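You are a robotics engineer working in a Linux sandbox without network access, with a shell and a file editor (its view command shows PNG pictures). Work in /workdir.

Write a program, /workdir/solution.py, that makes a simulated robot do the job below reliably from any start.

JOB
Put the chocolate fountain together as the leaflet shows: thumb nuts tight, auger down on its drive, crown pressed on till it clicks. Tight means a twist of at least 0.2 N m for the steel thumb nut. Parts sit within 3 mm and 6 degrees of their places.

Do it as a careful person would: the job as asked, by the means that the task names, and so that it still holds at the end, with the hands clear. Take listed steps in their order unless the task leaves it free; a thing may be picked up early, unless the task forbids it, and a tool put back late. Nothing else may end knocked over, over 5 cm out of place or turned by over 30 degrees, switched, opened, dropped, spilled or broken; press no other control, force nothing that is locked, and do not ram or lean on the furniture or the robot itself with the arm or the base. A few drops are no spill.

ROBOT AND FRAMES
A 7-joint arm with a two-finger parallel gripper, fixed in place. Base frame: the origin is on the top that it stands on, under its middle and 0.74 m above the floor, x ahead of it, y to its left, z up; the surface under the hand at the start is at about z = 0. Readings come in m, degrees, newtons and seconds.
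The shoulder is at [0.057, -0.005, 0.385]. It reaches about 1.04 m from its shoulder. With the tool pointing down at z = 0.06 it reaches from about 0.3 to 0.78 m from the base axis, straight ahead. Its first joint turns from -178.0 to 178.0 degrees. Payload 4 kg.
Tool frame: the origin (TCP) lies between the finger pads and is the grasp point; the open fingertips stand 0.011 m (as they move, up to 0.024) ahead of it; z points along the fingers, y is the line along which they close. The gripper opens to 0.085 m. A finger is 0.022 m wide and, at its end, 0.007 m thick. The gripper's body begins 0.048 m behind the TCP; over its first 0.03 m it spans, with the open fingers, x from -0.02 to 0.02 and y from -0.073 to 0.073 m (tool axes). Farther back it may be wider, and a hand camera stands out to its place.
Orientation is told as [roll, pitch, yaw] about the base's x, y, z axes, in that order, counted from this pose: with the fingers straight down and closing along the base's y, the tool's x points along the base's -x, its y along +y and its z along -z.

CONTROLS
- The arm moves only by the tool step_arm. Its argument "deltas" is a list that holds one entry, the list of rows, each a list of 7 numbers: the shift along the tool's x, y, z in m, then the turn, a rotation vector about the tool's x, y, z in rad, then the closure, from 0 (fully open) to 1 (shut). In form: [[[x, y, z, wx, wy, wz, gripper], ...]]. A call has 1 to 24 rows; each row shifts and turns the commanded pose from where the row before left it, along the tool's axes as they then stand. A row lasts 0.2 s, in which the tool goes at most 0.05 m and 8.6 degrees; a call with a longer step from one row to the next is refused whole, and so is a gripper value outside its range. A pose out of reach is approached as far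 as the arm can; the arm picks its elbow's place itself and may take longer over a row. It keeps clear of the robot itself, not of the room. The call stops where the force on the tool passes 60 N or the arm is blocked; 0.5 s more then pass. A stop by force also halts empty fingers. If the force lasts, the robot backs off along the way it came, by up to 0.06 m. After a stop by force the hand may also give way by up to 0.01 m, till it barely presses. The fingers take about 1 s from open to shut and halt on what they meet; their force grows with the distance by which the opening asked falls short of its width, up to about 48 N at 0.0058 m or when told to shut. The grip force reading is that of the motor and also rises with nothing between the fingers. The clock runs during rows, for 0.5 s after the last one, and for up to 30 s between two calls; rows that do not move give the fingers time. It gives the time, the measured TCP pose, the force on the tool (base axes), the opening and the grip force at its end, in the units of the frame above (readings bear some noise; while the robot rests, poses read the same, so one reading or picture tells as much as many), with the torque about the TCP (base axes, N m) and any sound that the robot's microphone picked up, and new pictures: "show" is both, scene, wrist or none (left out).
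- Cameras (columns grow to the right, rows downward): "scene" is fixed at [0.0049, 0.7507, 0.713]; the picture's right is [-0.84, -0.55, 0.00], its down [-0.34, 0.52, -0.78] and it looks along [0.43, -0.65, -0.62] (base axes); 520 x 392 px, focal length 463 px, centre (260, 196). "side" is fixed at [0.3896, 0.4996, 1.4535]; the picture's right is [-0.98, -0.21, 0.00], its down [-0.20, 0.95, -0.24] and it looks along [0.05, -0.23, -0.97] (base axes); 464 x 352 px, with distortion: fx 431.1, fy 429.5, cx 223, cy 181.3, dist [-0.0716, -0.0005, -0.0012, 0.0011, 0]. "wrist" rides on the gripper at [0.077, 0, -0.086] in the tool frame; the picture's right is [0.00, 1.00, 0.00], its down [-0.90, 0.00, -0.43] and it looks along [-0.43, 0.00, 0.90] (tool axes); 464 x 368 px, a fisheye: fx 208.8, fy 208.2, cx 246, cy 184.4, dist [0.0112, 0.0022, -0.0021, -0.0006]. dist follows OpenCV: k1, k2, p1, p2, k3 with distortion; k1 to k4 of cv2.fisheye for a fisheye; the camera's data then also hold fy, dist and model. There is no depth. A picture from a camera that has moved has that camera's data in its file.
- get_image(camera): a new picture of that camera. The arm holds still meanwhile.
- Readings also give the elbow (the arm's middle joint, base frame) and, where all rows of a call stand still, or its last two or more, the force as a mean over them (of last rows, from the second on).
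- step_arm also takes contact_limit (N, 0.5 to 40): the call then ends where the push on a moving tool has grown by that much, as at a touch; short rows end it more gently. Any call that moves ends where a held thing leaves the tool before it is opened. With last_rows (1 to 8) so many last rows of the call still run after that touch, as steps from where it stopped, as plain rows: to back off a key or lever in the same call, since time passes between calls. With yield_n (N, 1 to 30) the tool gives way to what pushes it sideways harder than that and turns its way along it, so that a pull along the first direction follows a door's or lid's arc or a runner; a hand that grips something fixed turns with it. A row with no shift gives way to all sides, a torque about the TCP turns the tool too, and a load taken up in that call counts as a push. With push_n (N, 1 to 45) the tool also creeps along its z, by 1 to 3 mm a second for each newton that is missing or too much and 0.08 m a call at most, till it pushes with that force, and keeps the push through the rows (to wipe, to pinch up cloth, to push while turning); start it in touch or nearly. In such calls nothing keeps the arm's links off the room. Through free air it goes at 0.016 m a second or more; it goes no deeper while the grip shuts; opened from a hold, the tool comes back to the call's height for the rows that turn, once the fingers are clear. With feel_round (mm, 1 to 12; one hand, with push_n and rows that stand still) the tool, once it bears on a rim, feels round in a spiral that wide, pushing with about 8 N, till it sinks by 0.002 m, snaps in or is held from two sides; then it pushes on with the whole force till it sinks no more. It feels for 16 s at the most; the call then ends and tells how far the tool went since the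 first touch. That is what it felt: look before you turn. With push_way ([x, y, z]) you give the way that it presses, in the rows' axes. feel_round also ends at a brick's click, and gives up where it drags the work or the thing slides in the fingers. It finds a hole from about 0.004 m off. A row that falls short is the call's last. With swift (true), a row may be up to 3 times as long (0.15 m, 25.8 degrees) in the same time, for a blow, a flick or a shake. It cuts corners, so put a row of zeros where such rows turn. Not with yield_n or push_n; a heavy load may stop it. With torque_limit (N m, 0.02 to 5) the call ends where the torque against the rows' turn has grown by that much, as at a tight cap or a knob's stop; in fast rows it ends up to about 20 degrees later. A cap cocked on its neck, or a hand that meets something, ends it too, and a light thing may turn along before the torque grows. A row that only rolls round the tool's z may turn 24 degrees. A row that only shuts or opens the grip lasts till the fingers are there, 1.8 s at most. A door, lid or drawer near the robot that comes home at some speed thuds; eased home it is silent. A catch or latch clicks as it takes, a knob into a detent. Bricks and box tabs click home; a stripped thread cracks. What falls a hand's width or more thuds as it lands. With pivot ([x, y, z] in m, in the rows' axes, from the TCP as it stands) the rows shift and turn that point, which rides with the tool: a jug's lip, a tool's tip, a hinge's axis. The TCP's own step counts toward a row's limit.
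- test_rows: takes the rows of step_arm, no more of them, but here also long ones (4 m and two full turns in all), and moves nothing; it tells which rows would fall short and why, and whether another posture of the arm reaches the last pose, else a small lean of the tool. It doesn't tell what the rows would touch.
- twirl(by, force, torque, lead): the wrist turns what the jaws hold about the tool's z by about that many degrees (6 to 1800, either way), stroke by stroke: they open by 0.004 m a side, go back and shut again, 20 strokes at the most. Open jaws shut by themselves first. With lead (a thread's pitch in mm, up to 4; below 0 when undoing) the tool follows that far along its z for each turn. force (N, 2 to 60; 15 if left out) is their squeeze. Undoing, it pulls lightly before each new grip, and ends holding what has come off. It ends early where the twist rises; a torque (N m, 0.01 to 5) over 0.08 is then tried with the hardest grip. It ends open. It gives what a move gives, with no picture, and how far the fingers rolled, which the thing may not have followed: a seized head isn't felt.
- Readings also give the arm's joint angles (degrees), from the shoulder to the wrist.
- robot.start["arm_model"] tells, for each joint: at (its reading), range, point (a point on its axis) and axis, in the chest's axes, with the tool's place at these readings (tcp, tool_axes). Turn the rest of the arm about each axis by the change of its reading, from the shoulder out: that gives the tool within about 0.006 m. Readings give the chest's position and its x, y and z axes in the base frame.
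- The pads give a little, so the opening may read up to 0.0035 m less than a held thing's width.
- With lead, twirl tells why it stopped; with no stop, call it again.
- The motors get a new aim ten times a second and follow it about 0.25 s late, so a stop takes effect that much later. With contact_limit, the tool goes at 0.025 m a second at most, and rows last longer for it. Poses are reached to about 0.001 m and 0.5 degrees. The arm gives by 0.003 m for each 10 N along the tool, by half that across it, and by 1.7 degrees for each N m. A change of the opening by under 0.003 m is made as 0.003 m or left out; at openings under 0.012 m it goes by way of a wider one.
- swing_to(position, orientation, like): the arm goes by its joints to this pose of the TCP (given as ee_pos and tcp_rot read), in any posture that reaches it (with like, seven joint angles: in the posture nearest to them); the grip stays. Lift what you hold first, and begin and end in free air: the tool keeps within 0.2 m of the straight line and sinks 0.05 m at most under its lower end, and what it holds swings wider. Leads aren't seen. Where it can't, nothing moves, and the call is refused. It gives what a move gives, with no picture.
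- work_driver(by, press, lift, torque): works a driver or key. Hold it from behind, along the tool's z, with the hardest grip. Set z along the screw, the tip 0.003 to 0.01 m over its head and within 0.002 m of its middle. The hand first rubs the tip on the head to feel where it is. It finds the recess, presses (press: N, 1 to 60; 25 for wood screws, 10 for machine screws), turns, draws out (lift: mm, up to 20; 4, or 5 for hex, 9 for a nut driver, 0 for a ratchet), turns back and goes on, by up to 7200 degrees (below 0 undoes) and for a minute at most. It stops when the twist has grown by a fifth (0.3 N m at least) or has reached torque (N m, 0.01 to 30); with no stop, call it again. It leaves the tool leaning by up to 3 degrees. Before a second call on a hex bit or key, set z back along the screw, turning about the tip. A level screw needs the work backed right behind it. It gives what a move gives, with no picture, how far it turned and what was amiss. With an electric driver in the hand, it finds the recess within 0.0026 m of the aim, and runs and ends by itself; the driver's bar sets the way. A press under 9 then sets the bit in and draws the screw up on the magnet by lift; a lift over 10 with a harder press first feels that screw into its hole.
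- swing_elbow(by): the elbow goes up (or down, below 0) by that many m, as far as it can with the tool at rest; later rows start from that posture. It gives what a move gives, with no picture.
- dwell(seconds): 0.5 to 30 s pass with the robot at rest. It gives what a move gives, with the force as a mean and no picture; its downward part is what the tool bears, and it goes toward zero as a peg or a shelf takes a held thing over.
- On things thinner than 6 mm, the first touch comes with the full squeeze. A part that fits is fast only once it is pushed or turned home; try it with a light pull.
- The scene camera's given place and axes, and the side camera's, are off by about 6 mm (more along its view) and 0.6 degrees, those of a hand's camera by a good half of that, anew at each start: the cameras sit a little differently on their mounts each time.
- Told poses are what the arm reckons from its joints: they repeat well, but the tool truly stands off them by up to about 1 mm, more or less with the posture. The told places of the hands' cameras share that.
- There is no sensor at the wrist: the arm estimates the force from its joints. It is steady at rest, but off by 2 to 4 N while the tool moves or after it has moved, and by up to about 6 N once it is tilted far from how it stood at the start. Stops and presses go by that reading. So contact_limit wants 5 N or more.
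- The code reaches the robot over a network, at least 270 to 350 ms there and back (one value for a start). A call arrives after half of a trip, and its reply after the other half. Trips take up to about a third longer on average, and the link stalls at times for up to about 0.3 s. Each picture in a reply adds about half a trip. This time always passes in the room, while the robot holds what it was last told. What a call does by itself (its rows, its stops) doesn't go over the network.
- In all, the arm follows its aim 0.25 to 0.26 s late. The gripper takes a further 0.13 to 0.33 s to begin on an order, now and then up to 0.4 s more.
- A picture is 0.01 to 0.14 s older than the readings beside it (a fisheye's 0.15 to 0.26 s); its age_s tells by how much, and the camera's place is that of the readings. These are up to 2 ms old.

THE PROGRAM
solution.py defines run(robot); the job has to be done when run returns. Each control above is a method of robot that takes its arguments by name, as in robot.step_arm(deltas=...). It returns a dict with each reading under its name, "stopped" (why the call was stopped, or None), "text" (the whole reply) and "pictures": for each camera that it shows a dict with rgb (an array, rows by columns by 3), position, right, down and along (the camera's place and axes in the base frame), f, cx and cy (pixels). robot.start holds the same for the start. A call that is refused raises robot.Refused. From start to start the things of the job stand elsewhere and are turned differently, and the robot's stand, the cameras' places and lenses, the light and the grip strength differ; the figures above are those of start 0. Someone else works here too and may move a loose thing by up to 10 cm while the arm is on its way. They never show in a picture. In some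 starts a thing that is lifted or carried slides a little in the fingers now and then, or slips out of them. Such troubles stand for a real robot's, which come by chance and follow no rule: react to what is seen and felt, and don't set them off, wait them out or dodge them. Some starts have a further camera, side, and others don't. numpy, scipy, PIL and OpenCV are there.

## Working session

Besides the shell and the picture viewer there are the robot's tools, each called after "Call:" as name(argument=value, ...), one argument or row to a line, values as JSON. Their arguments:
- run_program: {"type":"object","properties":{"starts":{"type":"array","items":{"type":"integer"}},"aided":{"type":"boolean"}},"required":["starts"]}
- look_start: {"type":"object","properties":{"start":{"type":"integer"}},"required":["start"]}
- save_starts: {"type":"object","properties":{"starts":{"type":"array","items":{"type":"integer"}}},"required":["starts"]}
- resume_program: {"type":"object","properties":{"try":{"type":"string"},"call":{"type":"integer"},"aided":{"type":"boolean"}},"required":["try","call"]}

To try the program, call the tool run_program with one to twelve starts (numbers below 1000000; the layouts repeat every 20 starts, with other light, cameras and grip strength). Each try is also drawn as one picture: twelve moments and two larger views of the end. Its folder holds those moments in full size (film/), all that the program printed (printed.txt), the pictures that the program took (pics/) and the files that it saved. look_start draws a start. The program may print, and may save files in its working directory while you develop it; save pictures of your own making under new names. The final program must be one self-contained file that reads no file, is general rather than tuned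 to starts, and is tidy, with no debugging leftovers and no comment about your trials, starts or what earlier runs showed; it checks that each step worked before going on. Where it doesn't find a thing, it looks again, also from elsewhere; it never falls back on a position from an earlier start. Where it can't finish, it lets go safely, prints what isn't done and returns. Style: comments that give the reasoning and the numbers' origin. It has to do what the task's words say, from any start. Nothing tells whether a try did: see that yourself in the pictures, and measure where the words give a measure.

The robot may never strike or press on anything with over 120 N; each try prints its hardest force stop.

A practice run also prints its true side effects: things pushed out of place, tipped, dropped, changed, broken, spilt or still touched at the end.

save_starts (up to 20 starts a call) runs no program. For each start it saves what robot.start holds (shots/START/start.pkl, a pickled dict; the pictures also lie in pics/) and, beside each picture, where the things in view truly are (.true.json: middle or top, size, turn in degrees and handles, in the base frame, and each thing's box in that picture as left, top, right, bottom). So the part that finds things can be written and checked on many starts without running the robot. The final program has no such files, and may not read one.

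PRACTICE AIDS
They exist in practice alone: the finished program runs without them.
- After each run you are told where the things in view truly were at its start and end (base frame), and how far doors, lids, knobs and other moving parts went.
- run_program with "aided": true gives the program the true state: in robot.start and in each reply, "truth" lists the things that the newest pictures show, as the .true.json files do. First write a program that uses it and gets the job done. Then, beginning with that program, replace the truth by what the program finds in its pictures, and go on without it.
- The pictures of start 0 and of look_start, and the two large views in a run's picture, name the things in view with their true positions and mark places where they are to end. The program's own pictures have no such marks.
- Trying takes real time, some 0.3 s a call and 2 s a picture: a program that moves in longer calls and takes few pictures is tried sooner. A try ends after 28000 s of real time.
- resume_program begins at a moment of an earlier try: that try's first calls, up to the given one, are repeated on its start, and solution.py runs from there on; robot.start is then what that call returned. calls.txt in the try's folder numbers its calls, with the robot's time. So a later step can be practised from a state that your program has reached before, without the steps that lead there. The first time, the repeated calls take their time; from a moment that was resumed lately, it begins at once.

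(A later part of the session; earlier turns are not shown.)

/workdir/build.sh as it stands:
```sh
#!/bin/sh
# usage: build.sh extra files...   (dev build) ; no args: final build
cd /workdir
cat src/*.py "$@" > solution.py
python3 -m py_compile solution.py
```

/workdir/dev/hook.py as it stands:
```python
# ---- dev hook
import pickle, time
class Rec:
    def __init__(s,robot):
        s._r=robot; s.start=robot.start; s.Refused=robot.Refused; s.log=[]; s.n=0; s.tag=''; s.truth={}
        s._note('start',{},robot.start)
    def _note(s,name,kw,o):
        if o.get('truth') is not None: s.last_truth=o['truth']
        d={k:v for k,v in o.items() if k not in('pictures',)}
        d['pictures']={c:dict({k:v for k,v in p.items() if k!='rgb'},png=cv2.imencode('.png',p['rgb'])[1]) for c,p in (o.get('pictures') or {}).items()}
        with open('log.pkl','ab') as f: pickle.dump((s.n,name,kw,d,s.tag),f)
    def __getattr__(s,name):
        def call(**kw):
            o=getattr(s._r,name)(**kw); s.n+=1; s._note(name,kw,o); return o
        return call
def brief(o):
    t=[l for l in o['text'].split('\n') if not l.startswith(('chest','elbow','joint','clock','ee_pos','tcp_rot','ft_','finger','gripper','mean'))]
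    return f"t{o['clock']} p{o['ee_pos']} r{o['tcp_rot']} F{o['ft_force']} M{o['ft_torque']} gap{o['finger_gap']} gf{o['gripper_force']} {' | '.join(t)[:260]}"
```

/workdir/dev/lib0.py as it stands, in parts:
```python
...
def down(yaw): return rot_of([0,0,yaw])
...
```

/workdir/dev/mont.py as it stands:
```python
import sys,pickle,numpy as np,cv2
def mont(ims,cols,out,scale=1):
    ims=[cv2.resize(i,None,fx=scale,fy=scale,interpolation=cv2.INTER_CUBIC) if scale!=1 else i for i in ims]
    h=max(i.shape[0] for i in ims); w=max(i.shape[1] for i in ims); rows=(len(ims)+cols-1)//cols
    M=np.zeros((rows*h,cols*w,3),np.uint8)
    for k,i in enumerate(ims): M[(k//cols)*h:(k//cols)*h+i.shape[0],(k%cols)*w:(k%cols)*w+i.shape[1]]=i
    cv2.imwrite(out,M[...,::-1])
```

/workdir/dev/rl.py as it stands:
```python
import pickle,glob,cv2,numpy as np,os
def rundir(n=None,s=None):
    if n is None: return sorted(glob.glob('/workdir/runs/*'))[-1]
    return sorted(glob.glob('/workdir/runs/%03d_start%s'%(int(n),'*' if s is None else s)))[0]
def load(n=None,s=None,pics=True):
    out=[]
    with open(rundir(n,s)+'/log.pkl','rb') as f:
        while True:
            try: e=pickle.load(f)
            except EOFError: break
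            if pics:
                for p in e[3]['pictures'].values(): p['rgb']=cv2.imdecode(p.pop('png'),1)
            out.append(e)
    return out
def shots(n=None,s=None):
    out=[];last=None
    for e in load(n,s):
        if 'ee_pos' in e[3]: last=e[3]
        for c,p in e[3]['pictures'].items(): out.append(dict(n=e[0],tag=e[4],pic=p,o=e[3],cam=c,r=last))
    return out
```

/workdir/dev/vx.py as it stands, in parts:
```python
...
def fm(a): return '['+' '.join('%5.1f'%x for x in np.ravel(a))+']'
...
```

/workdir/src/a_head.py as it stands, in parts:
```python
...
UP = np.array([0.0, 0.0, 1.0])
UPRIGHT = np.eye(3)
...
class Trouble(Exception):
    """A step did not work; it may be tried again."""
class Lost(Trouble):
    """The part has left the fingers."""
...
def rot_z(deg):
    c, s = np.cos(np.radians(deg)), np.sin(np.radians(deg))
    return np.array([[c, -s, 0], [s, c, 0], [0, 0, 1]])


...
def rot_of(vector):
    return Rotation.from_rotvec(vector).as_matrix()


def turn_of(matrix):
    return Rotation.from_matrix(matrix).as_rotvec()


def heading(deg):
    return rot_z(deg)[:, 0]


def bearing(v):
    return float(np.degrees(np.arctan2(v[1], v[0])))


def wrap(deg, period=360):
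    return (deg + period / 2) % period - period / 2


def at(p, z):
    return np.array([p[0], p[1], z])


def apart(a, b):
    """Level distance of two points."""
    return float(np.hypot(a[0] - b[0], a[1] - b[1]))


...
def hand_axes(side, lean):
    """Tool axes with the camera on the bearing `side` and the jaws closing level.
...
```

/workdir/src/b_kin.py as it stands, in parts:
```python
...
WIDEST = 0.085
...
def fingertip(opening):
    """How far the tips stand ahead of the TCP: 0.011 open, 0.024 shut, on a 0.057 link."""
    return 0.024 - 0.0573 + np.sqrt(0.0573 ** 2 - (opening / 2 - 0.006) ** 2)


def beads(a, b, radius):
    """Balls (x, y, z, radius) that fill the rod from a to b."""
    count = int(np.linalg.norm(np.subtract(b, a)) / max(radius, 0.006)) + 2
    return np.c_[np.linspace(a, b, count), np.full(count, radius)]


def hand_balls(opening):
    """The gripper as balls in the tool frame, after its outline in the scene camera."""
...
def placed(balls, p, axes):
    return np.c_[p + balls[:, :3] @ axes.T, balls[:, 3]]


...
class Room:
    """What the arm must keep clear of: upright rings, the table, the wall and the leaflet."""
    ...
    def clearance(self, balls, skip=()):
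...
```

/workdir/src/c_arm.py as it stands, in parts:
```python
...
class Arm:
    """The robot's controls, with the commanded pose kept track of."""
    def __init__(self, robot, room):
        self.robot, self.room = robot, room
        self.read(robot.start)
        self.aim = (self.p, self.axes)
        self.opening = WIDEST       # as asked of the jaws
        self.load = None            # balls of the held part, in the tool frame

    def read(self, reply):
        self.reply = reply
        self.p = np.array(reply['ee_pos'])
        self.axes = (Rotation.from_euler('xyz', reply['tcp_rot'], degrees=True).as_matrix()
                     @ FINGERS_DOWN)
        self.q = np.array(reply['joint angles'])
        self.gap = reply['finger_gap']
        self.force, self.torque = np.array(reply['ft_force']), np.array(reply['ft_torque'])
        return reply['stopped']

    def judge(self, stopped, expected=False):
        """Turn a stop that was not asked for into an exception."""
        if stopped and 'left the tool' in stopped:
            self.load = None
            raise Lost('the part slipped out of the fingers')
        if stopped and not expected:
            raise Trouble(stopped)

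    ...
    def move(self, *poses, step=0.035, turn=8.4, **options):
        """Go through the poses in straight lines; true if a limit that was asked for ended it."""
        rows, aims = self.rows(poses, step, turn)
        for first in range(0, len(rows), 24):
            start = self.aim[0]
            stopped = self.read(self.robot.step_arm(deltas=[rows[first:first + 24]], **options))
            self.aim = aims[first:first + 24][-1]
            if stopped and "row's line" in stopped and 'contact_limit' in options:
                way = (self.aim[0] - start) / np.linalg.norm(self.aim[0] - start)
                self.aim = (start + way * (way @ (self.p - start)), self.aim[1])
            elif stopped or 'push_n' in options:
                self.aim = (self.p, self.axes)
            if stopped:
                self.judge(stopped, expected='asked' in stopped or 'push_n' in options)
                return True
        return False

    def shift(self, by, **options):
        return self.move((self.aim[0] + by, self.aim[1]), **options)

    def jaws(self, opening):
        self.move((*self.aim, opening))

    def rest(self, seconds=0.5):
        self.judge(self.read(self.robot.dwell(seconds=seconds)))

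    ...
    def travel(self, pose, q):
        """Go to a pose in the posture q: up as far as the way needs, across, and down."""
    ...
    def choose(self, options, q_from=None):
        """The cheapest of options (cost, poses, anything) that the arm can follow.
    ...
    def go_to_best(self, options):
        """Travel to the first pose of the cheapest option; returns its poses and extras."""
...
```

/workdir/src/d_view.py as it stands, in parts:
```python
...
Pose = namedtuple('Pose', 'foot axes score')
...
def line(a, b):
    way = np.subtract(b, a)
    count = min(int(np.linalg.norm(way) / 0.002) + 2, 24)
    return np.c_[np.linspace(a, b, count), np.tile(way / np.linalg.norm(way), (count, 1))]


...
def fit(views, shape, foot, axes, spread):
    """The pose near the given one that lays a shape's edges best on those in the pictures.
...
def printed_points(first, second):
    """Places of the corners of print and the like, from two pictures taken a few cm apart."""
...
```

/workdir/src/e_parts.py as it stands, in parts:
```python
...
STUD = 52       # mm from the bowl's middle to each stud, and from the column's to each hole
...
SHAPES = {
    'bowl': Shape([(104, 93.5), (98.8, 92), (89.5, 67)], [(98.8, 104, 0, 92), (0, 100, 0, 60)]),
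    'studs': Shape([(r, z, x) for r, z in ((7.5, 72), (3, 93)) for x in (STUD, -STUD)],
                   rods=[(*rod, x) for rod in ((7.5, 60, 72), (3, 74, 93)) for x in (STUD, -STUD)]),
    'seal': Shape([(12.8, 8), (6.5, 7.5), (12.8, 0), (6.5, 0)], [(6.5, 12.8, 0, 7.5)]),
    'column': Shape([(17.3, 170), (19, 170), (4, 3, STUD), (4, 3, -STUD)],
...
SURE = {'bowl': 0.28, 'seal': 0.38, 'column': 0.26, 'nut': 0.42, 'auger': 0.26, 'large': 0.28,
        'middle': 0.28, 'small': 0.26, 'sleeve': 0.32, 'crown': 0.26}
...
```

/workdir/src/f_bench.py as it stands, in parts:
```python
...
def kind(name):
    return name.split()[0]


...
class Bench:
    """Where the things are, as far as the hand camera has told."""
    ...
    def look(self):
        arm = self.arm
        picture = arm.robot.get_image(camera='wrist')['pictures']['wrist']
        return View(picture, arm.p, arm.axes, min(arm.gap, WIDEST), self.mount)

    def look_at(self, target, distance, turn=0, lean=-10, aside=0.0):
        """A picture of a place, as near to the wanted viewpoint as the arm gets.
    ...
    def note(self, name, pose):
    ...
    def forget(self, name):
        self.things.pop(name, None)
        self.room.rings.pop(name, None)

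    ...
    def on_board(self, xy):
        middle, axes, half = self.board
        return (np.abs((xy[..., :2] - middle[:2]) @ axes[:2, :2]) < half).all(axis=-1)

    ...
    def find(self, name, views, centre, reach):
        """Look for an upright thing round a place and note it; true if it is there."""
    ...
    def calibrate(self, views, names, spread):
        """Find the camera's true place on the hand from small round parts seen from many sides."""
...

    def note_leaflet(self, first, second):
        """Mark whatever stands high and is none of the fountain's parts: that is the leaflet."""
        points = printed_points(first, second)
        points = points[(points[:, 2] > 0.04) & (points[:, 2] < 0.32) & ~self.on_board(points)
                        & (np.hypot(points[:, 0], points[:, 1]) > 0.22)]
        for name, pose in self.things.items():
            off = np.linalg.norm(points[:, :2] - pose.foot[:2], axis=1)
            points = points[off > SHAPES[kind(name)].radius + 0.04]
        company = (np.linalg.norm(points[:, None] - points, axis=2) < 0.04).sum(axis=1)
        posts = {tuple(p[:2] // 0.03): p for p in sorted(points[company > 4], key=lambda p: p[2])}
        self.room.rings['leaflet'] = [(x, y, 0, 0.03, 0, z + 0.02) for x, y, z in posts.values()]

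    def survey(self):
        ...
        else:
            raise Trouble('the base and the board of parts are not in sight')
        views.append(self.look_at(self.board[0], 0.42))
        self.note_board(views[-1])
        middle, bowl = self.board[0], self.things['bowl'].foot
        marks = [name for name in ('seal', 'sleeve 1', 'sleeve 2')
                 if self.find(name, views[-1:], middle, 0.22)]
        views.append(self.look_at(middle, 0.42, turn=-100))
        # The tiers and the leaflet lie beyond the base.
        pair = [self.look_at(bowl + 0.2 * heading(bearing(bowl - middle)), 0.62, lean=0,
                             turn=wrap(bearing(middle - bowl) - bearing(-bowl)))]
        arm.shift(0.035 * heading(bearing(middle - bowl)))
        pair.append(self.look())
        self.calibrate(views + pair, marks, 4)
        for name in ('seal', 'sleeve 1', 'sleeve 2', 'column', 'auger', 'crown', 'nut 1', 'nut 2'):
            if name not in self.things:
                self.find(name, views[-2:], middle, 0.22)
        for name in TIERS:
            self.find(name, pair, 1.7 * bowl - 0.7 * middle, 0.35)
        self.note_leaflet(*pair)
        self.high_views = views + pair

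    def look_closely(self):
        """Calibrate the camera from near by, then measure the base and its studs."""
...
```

View /workdir/v/a.png

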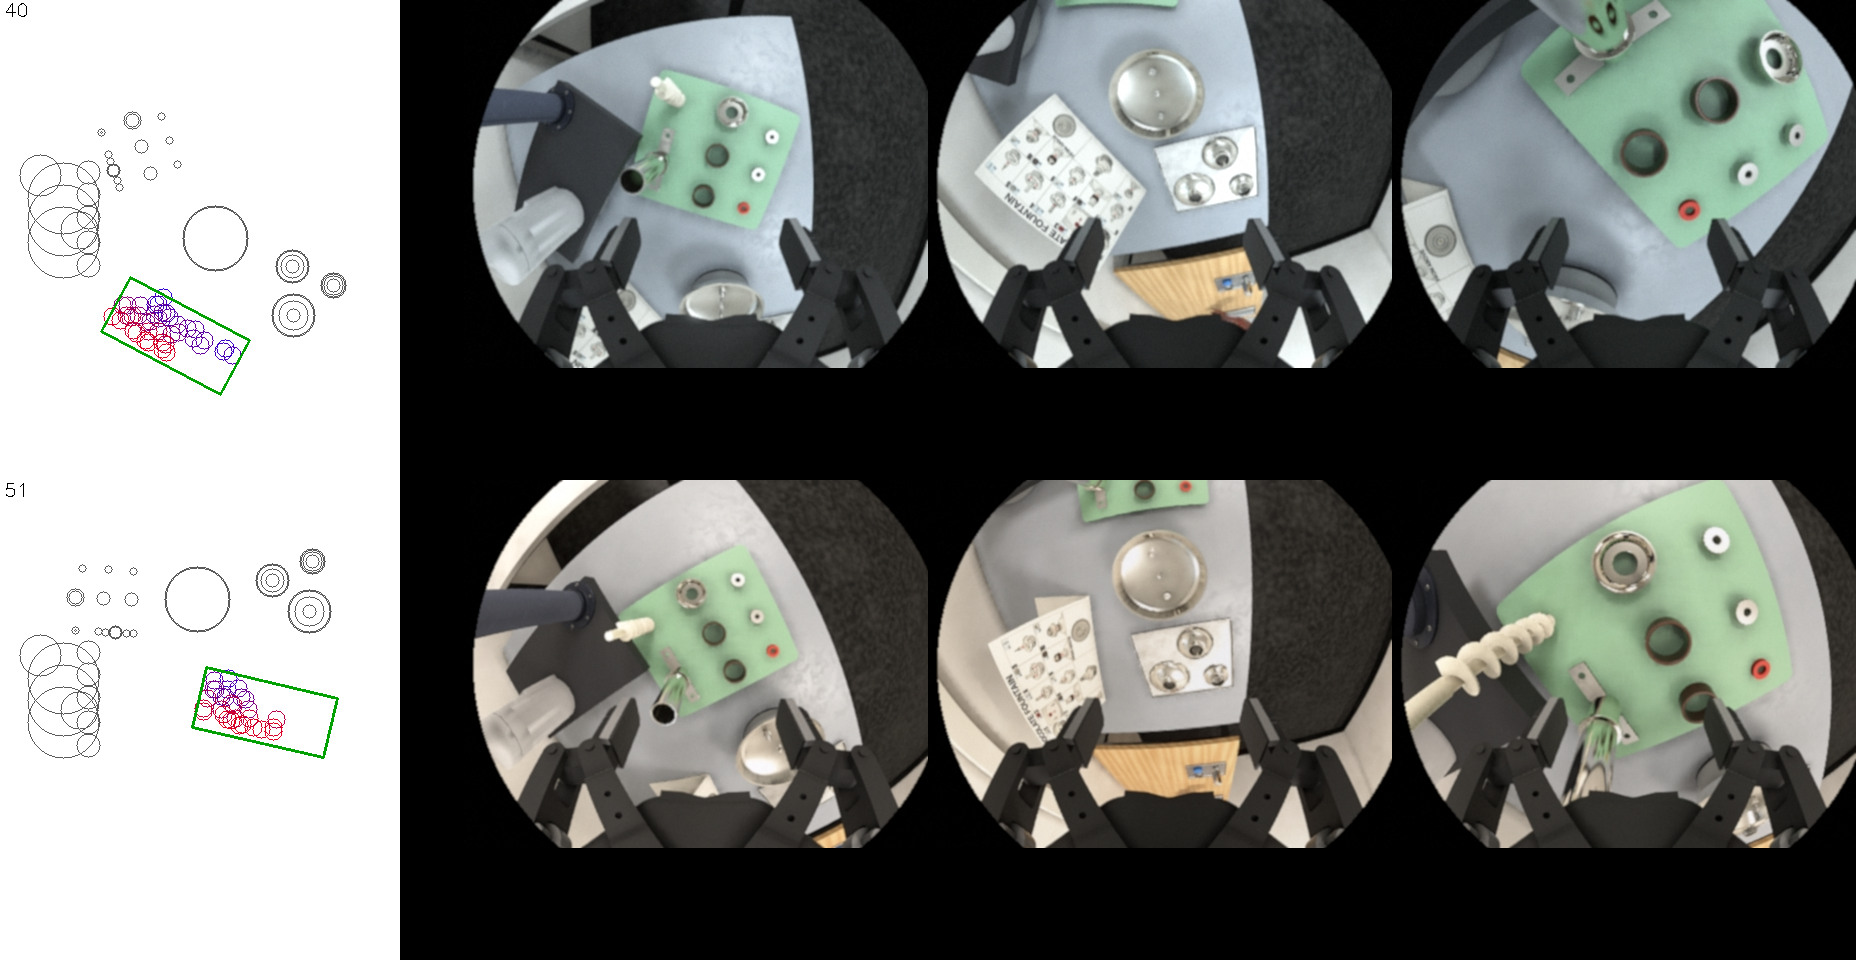

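```bash
cd /workdir && python3 - <<'E'
s=open('src/f_bench.py').read()
a=s.index("        # The tiers and the leaflet lie beyond the base."); b=s.index("        self.calibrate(views + pair, marks, 4)")
s=s[:a]+'''        # The tiers and the leaflet lie beyond the base: two pairs of pictures look that way.
        back, beyond = heading(bearing(middle - bowl)), []
        for ahead, lean in ((0.2, 0), (0.45, 20)):
            target = bowl - ahead * back
            beyond.append(self.look_at(target, 0.62, wrap(bearing(back) - bearing(-target)), lean))
            arm.shift(0.035 * back)
            beyond.append(self.look())
'''+s[b:]
s=s.replace("self.calibrate(views + pair, marks, 4)","self.calibrate(views + beyond[:2], marks, 4)").replace("self.find(name, pair, 1.7 * bowl - 0.7 * middle, 0.35)","self.find(name, beyond[::2], bowl - 0.3 * back, 0.33)")
s=s.replace("        self.note_leaflet(*pair)\n        self.high_views = views + pair","        self.note_leaflet(np.vstack([printed_points(*beyond[:2]), printed_points(*beyond[2:])]))\n        self.high_views = views")
s=s.replace('''    def note_leaflet(self, first, second):
        """Mark whatever stands high and is none of the fountain's parts: that is the leaflet."""
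        points = printed_points(first, second)
''','''    def note_leaflet(self, points):
        """Mark whatever stands high and is none of the fountain's parts: that is the leaflet."""
''')
open('src/f_bench.py','w').write(s)
E
cat > dev/t11.py <<'E'
exec(open('/workdir/dev/vx.py').read())
room=Room(); room.rings={'column':[(0,0,0,.0193,.072,.242),(0,0,0,.023,.114,.119)],'bowl':[(0,0,.0988,.104,0,.0935),(0,0,.092,.1,0,.075)]}
print('lean | side 0..105')
for lean,hold in ((14,.011),(20,.011),(26,.012),(32,.013),(38,.014),(44,.015),(50,.016)):
    row=[]
    for d in range(0,106,15):
        axes=hand_axes(d,lean); g=[]
        for z in (.0755,.1):
            p=np.array([.052,0,z+hold])-.018*axes[:,2]; B=placed(hand_balls(.036),p,axes); g.append(room.clearance(B,('table',)))
        row.append(1000*min(g))
    p=np.array([.052,0,.0755+hold])-.018*axes[:,2]; B=placed(hand_balls(.025),p,axes)
    print(lean,fm(row),'low %.1f'%(1000*((B[:,2]-B[:,3]).min()-.075)))
E
python3 dev/t11.py
```

```text
lean | side 0..105
14 [  2.4   0.7  -1.0   1.8   3.5  -7.0  -7.0  -7.0] low 4.0
20 [ 14.9  13.1  10.2   6.9   4.2  -3.3  -7.0  -7.0] low 3.3
26 [ 22.8  16.9  11.4   6.9   4.1   0.7  -7.0  -7.0] low 3.6
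32 [ 21.0  17.2  11.7   7.1   4.2   1.4  -6.9  -7.0] low 4.0
38 [ 17.5  17.1  12.0   7.4   4.4   2.3  -2.9  -7.0] low 4.5
44 [ 13.9  13.8  12.4   7.7   4.7   3.1   0.2  -7.0] low 5.1
50 [ 10.4  10.4  10.4   8.3   5.2   3.9   0.2  -7.0] low 5.7
```

```bash
cd /workdir
python3 - <<'E'
s=open('src/c_arm.py').read()
s=s.replace("""        self.read(robot.start)
        self.aim""","""        self.sounds = []
        self.read(robot.start)
        self.aim""")
s=s.replace("""        return reply['stopped']
""","""        self.sounds += [line for line in reply['text'].split('\\n') if line.startswith('heard')]
        return reply['stopped']
""")
s=s.replace("""            if stopped:
                self.judge(stopped, expected=""","""            if stopped and 'left the tool' in stopped and self.load is None:
                return self.move(poses[-1], step=step, turn=turn, **options)    # nothing was carried
            if stopped:
                self.judge(stopped, expected=""")
s=s.replace("""    def shift(self, by""","""    def settle(self, pose):
        \"\"\"Go to a pose in free air, and make up for what the reading then still lacks.\"\"\"
        self.move(pose, step=0.015)
        for _ in range(2):
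            if (np.linalg.norm(self.p - pose[0]) > 0.0003
                    or np.linalg.norm(turn_of(self.axes.T @ pose[1])) > np.radians(0.15)):
                self.aim = (self.p, self.axes)
                self.move(pose)

    def press(self, force):
        \"\"\"Push straight down with a force for a second and a half.\"\"\"
        self.move(*[(*self.aim, self.opening)] * 8, push_n=force,
                  push_way=(-UP @ self.aim[1]).tolist())

    def shift(self, by""")
open('src/c_arm.py','w').write(s)
E
grep -n "heard" runs/017_start9/printed.txt | head -3
cat >> src/f_bench.py <<'E'
E
python3 - <<'E'
s=open('/workdir/src/f_bench.py').read().rstrip('\n')+'''

    def still_there(self, name, view):
        """Measure a standing part afresh in a close picture; false if it is not where it was."""
        old = self.things[name]
        pose = fit([view], SHAPES[kind(name)], old.foot, old.axes,
                   (3, 3, 0, 0, 0, 2 * (name == 'column')))
        if pose.score < 0.8 * SURE[kind(name)]:
            return False
        self.note(name, pose)
        return True

    def find_again(self, name, near):
        """Look for a part round a place, then farther off, each time from two sides."""
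        self.forget(name)
        for distance, reach, turns in ((0.33, 0.14, (0, 70)), (0.45, 0.3, (-70, 30))):
            views = [self.look_at(at(near, 0.02), distance, turn) for turn in turns]
            if self.find(name, views, near, reach):
                return
        raise Trouble('it is not to be found standing upright')


'''
open('/workdir/src/f_bench.py','w').write(s)
E
cat > src/g_job.py <<'E'
# ---------------------------------------------------------------------------- handling parts

# width: as the jaws read it.  hold: height of the grip above the part's foot.  depth: how far
# ahead of the TCP that point lies.  leans: of the hand, the preferred one first.  mouth: height
# in the part of the hole that has to find its mate.  play: half of what that hole forgives.
Grip = namedtuple('Grip', 'width hold depth leans mouth play')
GRIPS = {
    'seal': Grip(0.026, 0.0065, 0.0205, (0, 8, -8), 0, 0.002),
    'column': Grip(0.038, 0.152, 0.008, (15, 22, 8, 30), 0, 0.0008),
    'nut': Grip(0.026, 0.011, 0.018, (20, 26, 32, 38, 44), 0, 0.001),
    'auger': Grip(0.012, 0.19, 0.016, (0, 10, -10, 18, -18), 0, 0.002),
    # What goes down the column is held from the side, so that the palm passes the auger's tip.
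    'large': Grip(0.045, 0.040, 0.011, (-62, -66, -58), 0.0245, 0.0012),
    'middle': Grip(0.045, 0.040, 0.011, (-54, -58, -50, -62), 0.0245, 0.0012),
    'small': Grip(0.045, 0.040, 0.011, (-42, -35, -50, -58), 0.0245, 0.0012),
    'sleeve': Grip(0.0455, 0.018, 0.011, (-56, -60, -52, -45, -64), 0, 0.0012),
    'crown': Grip(0.055, 0.022, 0.010, (0, 8, -8, 16), 0, 0.0015),
}
ALL_SIDES = range(0, 360, 15)
TOUCH = 7       # N: safely above the 2 to 4 N that the force reading is off while moving


def grip_pose(grip, foot, side, lean):
    axes = hand_axes(side, lean)
    higher = max(lean - 20, 0) / 6000       # keeps the pads' lower corner at the same height
    return foot + (grip.hold + higher) * UP - grip.depth * axes[:, 2], axes


def raised(pose, by):
    return pose[0] + by * UP, pose[1]


def body_balls(name):
    """A part as balls about its foot."""
    rods = []
    for inner, outer, bottom, top in SHAPES[kind(name)].body:
        radius = min((outer - inner) / 2 + 0.002, 0.012)
        inset = min(radius, (top - bottom) / 2)
        rods += [beads(at((outer - radius) * heading(a), bottom + inset),
                       at((outer - radius) * heading(a), top - inset), max(radius, 0.005))
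                 for a in range(0, 360, 45)]
    if name == 'column':
        rods.append(beads((-0.058, 0, 0.006), (0.058, 0, 0.006), 0.012))
    return np.vstack(rods)


class Hand:
    """Takes a part, keeps track of how it sits in the fingers, and sets it down."""

    def __init__(self, bench):
        self.bench, self.arm, self.room = bench, bench.arm, bench.room
        self.name = None
        self.part = None        # its Pose in the tool frame
        self.source = None      # the hand's pose where it was taken
        self.lean = 0

    def options(self, name, foot, lean, sides, lift, opening, skip=()):
        """The ways to come down on a part, or with it, that keep the hand clear of the rest."""
        hand, found = hand_balls(opening), []
        ground = 'board' if self.bench.on_board(foot) else 'table'
        for side in sides:
            pose = grip_pose(GRIPS[kind(name)], foot, side, lean)
            gap = min(self.room.clearance(placed(hand, *raised(pose, h)), (name, ground, *skip))
                      for h in np.linspace(0, lift, 4))
            if gap > 0.003:
                found.append((3000 * max(0, 0.012 - gap), [raised(pose, lift), pose], lean))
        return found

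    def plan(self, name, places):
        """The grip that suits both where the part stands and places(lean), where it is to go."""
        grip, pose, plans = GRIPS[kind(name)], self.bench.things[name], []
        across = bearing(pose.axes[:, 1])
        sides = (across, across + 180) if name == 'column' else ALL_SIDES
        for rank, lean in enumerate(grip.leans):
            if plans and min(cost for cost, _ in plans) < 12 * rank + 60:
                break
            pick = self.arm.choose(self.options(name, pose.foot, lean, sides, 0.06,
                                                min(grip.width + 0.024, WIDEST)))
            place = pick and self.arm.choose(places(lean), pick[1][0])
            if place:
                plans.append((pick[0] + place[0] + 12 * rank, pick))
        if not plans:
            raise Trouble('no grip for it is within reach')
        return min(plans, key=lambda plan: plan[0])[1]

    def come_to(self, name, places):
        """Bring the open jaws round a part; false if it has left its place."""
        arm, bench, grip = self.arm, self.bench, GRIPS[kind(name)]
        _, qs, (above, _), self.lean = self.plan(name, places)
        arm.jaws(min(grip.width + 0.024, WIDEST))
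        arm.travel(above, qs[0])
        if not bench.still_there(name, bench.look()):
            return False
        pose, side = bench.things[name], bearing(above[1][:, 1]) - 90 + 180 * 0
        side = bearing(np.cross(UP, above[1][:, 1]))
        if name == 'column':
            side += wrap(bearing(pose.axes[:, 1]) - side, 180)
        self.source = grip_pose(grip, pose.foot, side, self.lean)
        arm.settle(raised(self.source, 0.04))
        if arm.move(self.source, step=0.005, contact_limit=10) or not bench.still_there(
                name, bench.look()) or apart(bench.things[name].foot, pose.foot) > 0.005:
            arm.move(raised(self.source, 0.06))
            return False
        return True

    def take(self, name, places):
        arm, bench, grip = self.arm, self.bench, GRIPS[kind(name)]
        for _ in range(3):
            if self.come_to(name, places):
                break
            print(f'{name}: not where it was, looking again')
            bench.find_again(name, bench.things[name].foot)
        else:
            raise Trouble('could not get the jaws round it')
        arm.jaws(max(grip.width - 0.012, 0))        # far enough under its width for full force
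        if abs(arm.gap - grip.width) > 0.004:
            raise Trouble(f'the jaws closed to {1000 * arm.gap:.0f} mm')
        # The jaws have centred it.  It still stands, so one picture tells its place exactly.
        pose = bench.things[name]
        foot = pose.foot - arm.axes[:, 1] * (arm.axes[:, 1] @ (pose.foot - arm.p))
        level = rot_z(bearing(arm.axes[:, 1]))
        level = level @ rot_z(wrap(bearing(pose.axes[:, 0]) - bearing(level[:, 0]), 180)
                              * (name == 'column'))
        bench.forget(name)
        self.name = name
        self.hold(fit([bench.look()], SHAPES[kind(name)], foot, level,
                      (0.5, 0.7, 0, 0, 0, 1.0 * (name == 'column'))))
        arm.move(raised(self.source, 0.06), step=0.015)

    def hold(self, pose):
        arm = self.arm
        self.part = Pose((pose.foot - arm.p) @ arm.axes, arm.axes.T @ pose.axes, pose.score)
        arm.load = placed(body_balls(self.name), self.part.foot, self.part.axes)

    def held_pose(self):
        arm = self.arm
        return Pose(arm.p + arm.axes @ self.part.foot, arm.axes @ self.part.axes, self.part.score)

    def check_hold(self, view):
        """See whether the part has slid in the fingers, and note how it sits now."""
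        name, old, grip = self.name, self.held_pose(), GRIPS[kind(self.name)]
        if abs(self.arm.gap - grip.width) > 0.006:
            raise Lost('the jaws are empty')
        # Its own x runs from pad to pad: it can sink, and pivot about that line.  One picture
        # tells distance poorly, so a shift along the line of sight is read as sinking.
        pivot = {'auger': 0.5, 'column': 1.5}.get(name, 2)
        new = fit([view], SHAPES[kind(name)], old.foot, old.axes,
                  (0.5, 0.3, 3, pivot, 0.2, 1.0 * (name == 'column')))
        if new.score < 0.7 * old.score:
            wide = fit([view], SHAPES[kind(name)], old.foot, old.axes, (0.7, 3, 6, 7, 0.5, 0))
            new = wide if wide.score > new.score + 0.05 else new
        shift = new.foot - old.foot + grip.mouth * (new.axes[:, 2] - old.axes[:, 2])
        tilt = np.degrees(np.linalg.norm(turn_of(old.axes.T @ new.axes)))
        DBG('hold',name,fm(1000*shift@old.axes),'tilt %.1f'%tilt,'s %.2f/%.2f'%(new.score,old.score))
        if new.score > 0.2 and (np.hypot(*shift[:2]) > grip.play or abs(shift[2]) > 0.003
                                or tilt > 5):
            self.hold(new._replace(score=old.score))

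    def pose_for(self, foot, axes, yaw=None):
        """The hand's pose near `axes` that has the part upright with its foot at a place."""
        axes = rot_of(np.cross(axes @ self.part.axes[:, 2], UP)) @ axes
        if yaw is not None:
            axes = rot_z(wrap(yaw - bearing(axes @ self.part.axes[:, 0]), 180)) @ axes
        return foot - axes @ self.part.foot, axes

    def lower(self, home, entry, enough, yaw=None):
        """Lower the part to its home till it bears; where it is stopped early, try round about.

        entry: height of its foot when it meets its mate.  enough: a height that shows it is in.
        """
        arm, axes, play = self.arm, self.arm.aim[1], GRIPS[kind(self.name)].play
        offsets = [np.zeros(3)] + [2 * play * ring * heading(a + 30 * ring) for ring in (1, 2)
                                   for a in (0, 180, 60, 240, 120, 300)]
        z = entry + 0.007
        for offset in offsets:
            arm.settle(self.pose_for(at(home + offset, z), axes, yaw))
            self.check_hold(self.bench.look())
            for depth, step in ((z, 0.003), (max(z - 0.02, home[2]), 0.002),
                                (min(home[2] + 0.008, z - 0.02), 0.005), (home[2] - 0.005, 0.002)):
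                pose = self.pose_for(at(home + offset, max(depth, home[2] - 0.005)), axes, yaw)
                if arm.move(pose, step=step, contact_limit=TOUCH):
                    break
            stop = self.held_pose().foot[2]
            DBG('lower',self.name,fm(1000*offset[:2]),'stop %.1f'%(1000*stop),fm(arm.force))
            if stop < enough:
                return
            z = min(stop + 0.007, max(entry, stop) + 0.007)
            arm.shift(0.007 * UP, step=0.004)
        raise Trouble('it does not go into its place')

    def let_go(self):
        """Open the jaws and draw the hand back and up."""
        arm, name, pose = self.arm, self.name, self.held_pose()
        arm.jaws(min(GRIPS[kind(name)].width + 0.016, WIDEST))
        self.name, arm.load = None, None
        self.bench.note(name, pose._replace(axes=rot_z(bearing(pose.axes[:, 0]))))

    def withdraw(self):
        arm = self.arm
        back = arm.aim[0] - 0.03 * arm.aim[1][:, 2]
        arm.move((back, arm.aim[1]), (back + 0.03 * UP, arm.aim[1]), step=0.015)


# ---------------------------------------------------------------------------- the job

# Heights of the parts' feet in the finished fountain, and of what they have to pass.
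HOME = {'seal': 0.060, 'column': 0.072, 'nut 1': 0.0755, 'nut 2': 0.0755, 'auger': 0.068,
        'large': 0.100, 'sleeve 1': 0.142, 'middle': 0.143, 'sleeve 2': 0.185, 'small': 0.186,
        'crown': 0.232}
DRIVE_TOP, STUD_TOP, COLUMN_TOP, AUGER_TOP = 0.080, 0.093, 0.242, 0.268
PITCH = 0.00125


class Job:
    def __init__(self, robot):
        self.arm = Arm(robot, Room())
        self.bench = Bench(self.arm)
        self.hand = Hand(self.bench)

    def home(self, name):
        things = self.bench.things
        bowl = things['bowl']
        if kind(name) == 'nut':
            way = bowl.axes[:, 0] * (1 if name == 'nut 1' else -1)
            return at(bowl.foot + STUD / 1000 * way, HOME[name])
        return at((bowl if name in ('seal', 'column') else things['column']).foot, HOME[name])

    def bring(self, name, clear, sides=ALL_SIDES, skip=()):
        """Fetch a part and hold it over its home, with its foot at the height `clear`."""
        def places(lean):
            return self.hand.options(name, self.home(name), lean, sides, clear - HOME[name],
                                     min(GRIPS[kind(name)].width + 0.016, WIDEST), skip)
        self.hand.take(name, places)
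        self.arm.go_to_best(places(self.hand.lean))
        return self.look_ahead()

    def look_ahead(self):
        view = self.bench.look()
        self.hand.check_hold(view)
        return view

    def base_shift(self, view):
        """How the base lies off its noted place as seen from here, where the arm's own error
        differs from that in the pictures in which the base was measured."""
        bowl = self.bench.things['bowl']
        seen = fit([view], SHAPES['bowl'], bowl.foot, UPRIGHT, (1.5, 1.5, 0, 0, 0, 0))
        DBG('base',fm(1000*(seen.foot-bowl.foot)[:2]),'%.2f'%seen.score)
        if seen.score < 0.2:
            raise Trouble('the base is not where it was')
        return seen.foot - bowl.foot

    def measure(self, name, spread=(1.5, 1.5, 3, 0, 0, 0)):
        """Note a placed part as two pictures from above show it; its height above its home."""
        arm, old = self.arm, self.bench.things[name]
        views = [self.bench.look()]
        arm.shift(0.05 * UP + 0.04 * arm.aim[1][:, 1])
        views.append(self.bench.look())
        pose = fit(views, SHAPES[kind(name)], old.foot, old.axes, spread)
        DBG('measure',name,fm(1000*(pose.foot-self.home(name))),'%.2f'%pose.score)
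        if pose.score < 0.15:
            raise Trouble('it is not to be seen in its place')
        self.bench.note(name, pose)
        return pose.foot[2] - HOME[name]

    def seal(self):
        arm, hand = self.arm, self.hand
        view = self.bring('seal', STUD_TOP + 0.03, skip=('bowl',))
        hand.lower(self.home('seal') + self.base_shift(view), DRIVE_TOP, DRIVE_TOP)
        for force in (10, 16, 22, 28, 36):      # a push fit
            arm.press(force)
            DBG('press',force,'%.1f'%(1000*hand.held_pose().foot[2]))
            if hand.held_pose().foot[2] < HOME['seal'] + 0.0005:
                break
        hand.let_go()
        hand.withdraw()
        if self.measure('seal', (0.7, 0.7, 4, 0, 0, 0)) > 0.002:
            raise Trouble('it is not down on the floor of the bowl')

    def column(self):
        hand, yaw = self.hand, bearing(self.bench.things['bowl'].axes[:, 0])
        view = self.bring('column', STUD_TOP + 0.03, (yaw + 90, yaw - 90))
        hand.lower(self.home('column') + self.base_shift(view), STUD_TOP, HOME['column'] + 0.006, yaw)
        hand.let_go()
        hand.withdraw()
        if self.measure('column', (1, 1, 3, 0, 0, 1)) > 0.004:
            raise Trouble('it is not down on its standoffs')

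    def strokes(self, name, lean):
        """The arcs round a stud on which the hand clears the column: 60 degrees either way."""
        stud, found = self.home(name), []
        outward = bearing(stud - self.bench.things['bowl'].foot)
        for span in (90, 45):               # multiples of the 45 degrees between the nut's flats
            for first in range(span - 60, 61, 15):
                sides = [outward + first - span * share for share in (0, 0.5, 1)]
                poses = [grip_pose(GRIPS['nut'], stud, side, lean) for side in sides]
                cost = 2.5 * (90 - span) + 0.5 * max(abs(first), abs(first - span))
                found.append((cost, [raised(poses[0], 0.06)] + poses, (sides[0], span, lean)))
        return found

    def nut(self, name):
        arm, hand = self.arm, self.hand
        hand.take(name, lambda lean: self.strokes(name, lean))
        _, stroke = arm.go_to_best(self.strokes(name, hand.lean))
        stud = self.home(name) + self.base_shift(self.look_ahead())
        hand.lower(at(stud, 0.083), STUD_TOP, STUD_TOP - 0.005)
        hand.let_go()
        self.screw(name, *stroke)

    def screw(self, name, first, span, lean):
        """Turn a nut down its stud, stroke by stroke, till it takes a twist."""
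        arm, bench, grip = self.arm, self.bench, GRIPS['nut']
        foot, views, firm = bench.things[name].foot, [], 0
        loose, shut = grip.width + 0.010, grip.width - 0.008
        shares = np.linspace(0, 1, int(span / 8.3) + 2)
        for stroke in range(12 * 360 // span):          # the thread has six and a half turns
            arc = [grip_pose(grip, foot - share * span / 360 * PITCH * UP, first - share * span, lean)
                   for share in shares]
            arm.move((*arc[0], loose), (*arc[0], shut))
            stopped = arm.move(*arc[1:], turn=8.5, torque_limit=0.35)
            if stopped:
                arm.rest()
            loaded, done = arm.torque[2], arm.aim
            force = arm.force
            arm.jaws(loose)
            if stopped:
                arm.rest()
                DBG('twist',name,stroke,'%.2f'%(loaded-arm.torque[2]),arm.gap)
                firm += loaded - arm.torque[2] > 0.28
                if firm == 2:
                    break
            foot = at(foot, max(foot[2] - span / 360 * PITCH, HOME[name]))
            views = [bench.look()] if stroke % 6 == 0 else []
            turned = np.linalg.norm(turn_of(arc[0][1].T @ done[1]))
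            arm.move(*[pose for pose, share in zip(arc, shares)
                       if np.radians(share * span) <= turned][::-1], turn=8.5)
            if views:
                seen = fit(views + [bench.look()], SHAPES['nut'], foot, UPRIGHT, (1.5, 1.5, 2, 0, 0, 0))
                DBG('nut',stroke,fm(1000*(seen.foot-foot)),'z %.1f'%(1000*seen.foot[2]),'%.2f'%seen.score,fm(force))
                if seen.score < 0.25:
                    raise Trouble('it is no longer on its stud')
                foot = at(seen.foot, max(seen.foot[2], HOME[name]))
        else:
            raise Trouble('it does not get tight')
        bench.note(name, Pose(foot, UPRIGHT, 1))
        self.hand.withdraw()
        if self.measure(name) > 0.0025:
            raise Trouble('it is tight before it is down')

    def measure_column(self):
        column = self.bench.things['column']
        views = [self.bench.look_at(at(column.foot, COLUMN_TOP), 0.16, turn, -10)
                 for turn in (45, -45)]
        top = fit(views, SHAPES['tube'], at(column.foot, HOME['column']), column.axes,
                  (1.5, 1.5, 0, 0, 0, 0))
        DBG('top',fm(1000*(top.foot-self.bench.things['bowl'].foot)[:2]),'%.2f'%top.score)
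        if top.score < 0.15:
            raise Trouble('the column is not where it was')
        self.bench.note('column', top)

    def auger(self):
        hand = self.hand
        self.measure_column()
        self.bring('auger', COLUMN_TOP + 0.03, skip=('column',))
        hand.lower(self.home('auger'), COLUMN_TOP, DRIVE_TOP + 0.004)
        hand.let_go()
        hand.withdraw()
        if self.measure('auger') > 0.0025:
            raise Trouble('it is not down on its drive')

    def ring(self, name):
        hand = self.hand
        self.bring(name, AUGER_TOP + 0.03)
        hand.lower(self.home(name), COLUMN_TOP - GRIPS[kind(name)].mouth, HOME[name] + 0.005)
        hand.let_go()
        hand.withdraw()

    def crown(self):
        arm, hand = self.arm, self.hand
        self.bring('crown', AUGER_TOP + 0.03, skip=('column', 'auger'))
        arm.sounds = []
        hand.lower(self.home('crown'), COLUMN_TOP, HOME['crown'] + 0.005)
        hand.let_go()
        hand.withdraw()
        # It would slide in the jaws, so the fingertips press on its floor, astride the auger.
        opening, axes = 0.021, hand_axes(bearing(arm.axes[:, 0]), 0)
        floor = self.home('crown') + (0.014 + fingertip(opening)) * UP
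        arm.move((at(floor, arm.aim[0][2]), axes, opening))
        arm.settle((floor + 0.03 * UP, axes))
        arm.move((floor - 0.005 * UP, axes), step=0.003, contact_limit=TOUCH)
        for force in (12, 18, 24, 30, 36, 44):
            if any('snap' in sound for sound in arm.sounds):
                break
            arm.press(force)
            DBG('press',force,'%.1f'%(1000*(arm.p[2]-floor[2])),fm(arm.force),arm.gap,arm.sounds)
        arm.shift(0.06 * UP, step=0.01)
        self.measure('crown', (1, 1, 2, 2, 2, 0))


E
cat > dev/r.py <<'E'
def fm(a): return '['+' '.join('%.1f'%x for x in np.ravel(a))+']'
R=[None]
def DBG(*a):
    with open('dbg.txt','a') as f: print(R[0].n,*a,file=f)
def run(robot):
    robot=R[0]=Rec(robot); j=Job(robot); arm=j.arm; b=j.bench
    steps=[('survey',b.survey),('close',lambda:(b.room.blocks.pop('unknown'),b.look_closely())),('seal',j.seal),('column',j.column),('nut 1',lambda:j.nut('nut 1')),('nut 2',lambda:j.nut('nut 2')),('auger',j.auger)]+[(n,lambda n=n:j.ring(n)) for n in('large','sleeve 1','middle','sleeve 2','small')]+[('crown',j.crown)]
    for n,f in steps:
        robot.tag=n; DBG('==',n,arm.reply['clock'])
        try: f()
        except Trouble as e:
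            print('TROUBLE',n,type(e).__name__,e,'call',robot.n); DBG('TROUBLE',e)
            arm.aim=(arm.p,arm.axes); arm.rest(2); robot.get_image(camera='scene'); robot.get_image(camera='wrist')
            if 'not down' not in str(e) and 'before it is down' not in str(e): break
        if n=='close': pickle.dump(({k:tuple(v) for k,v in b.things.items()},b.mount,b.room.rings,b.board),open('res.pkl','wb'))
E
sed -i '/pose, side = bench.things\[name\], bearing(above/c\        pose = bench.things[name]' src/g_job.py
./build.sh dev/hook.py dev/r.py; python3 -c "
exec(open('/workdir/dev/vx.py').read())
a=hand_axes(37,-62); print(bearing(np.cross(UP,a[:,1])))
for e in load(17,9,False):
    if 'heard' in e[3]['text']: print([l for l in e[3]['text'].split('\n') if 'heard' in l], [k for k in e[3]]); break
"
```

```text
86:PRESS crown 25 (None, ['heard: snap']) -0.001 [-3.6, 1.8, 24.4] 0.0465 0.232 0
100:PRESS crown 25 (None, ['heard: snap']) -0.0011 [-3.6, 0.2, 24.9] 0.0459 0.232 0
113:PRESS crown 25 (None, ['heard: snap']) -0.0011 [-3.1, 3.0, 25.5] 0.0459 0.232 0
37.00000000000001
['heard: snap'] ['stopped', 'text', 'clock', 'ee_pos', 'tcp_rot', 'ft_force', 'mean force', 'ft_torque', 'finger_gap', 'gripper_force', 'joint angles', 'elbow', "joints allow a turn about the tool's z of", 'chest position', 'chest axes', 'heard', 'truth', 'pictures']
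```

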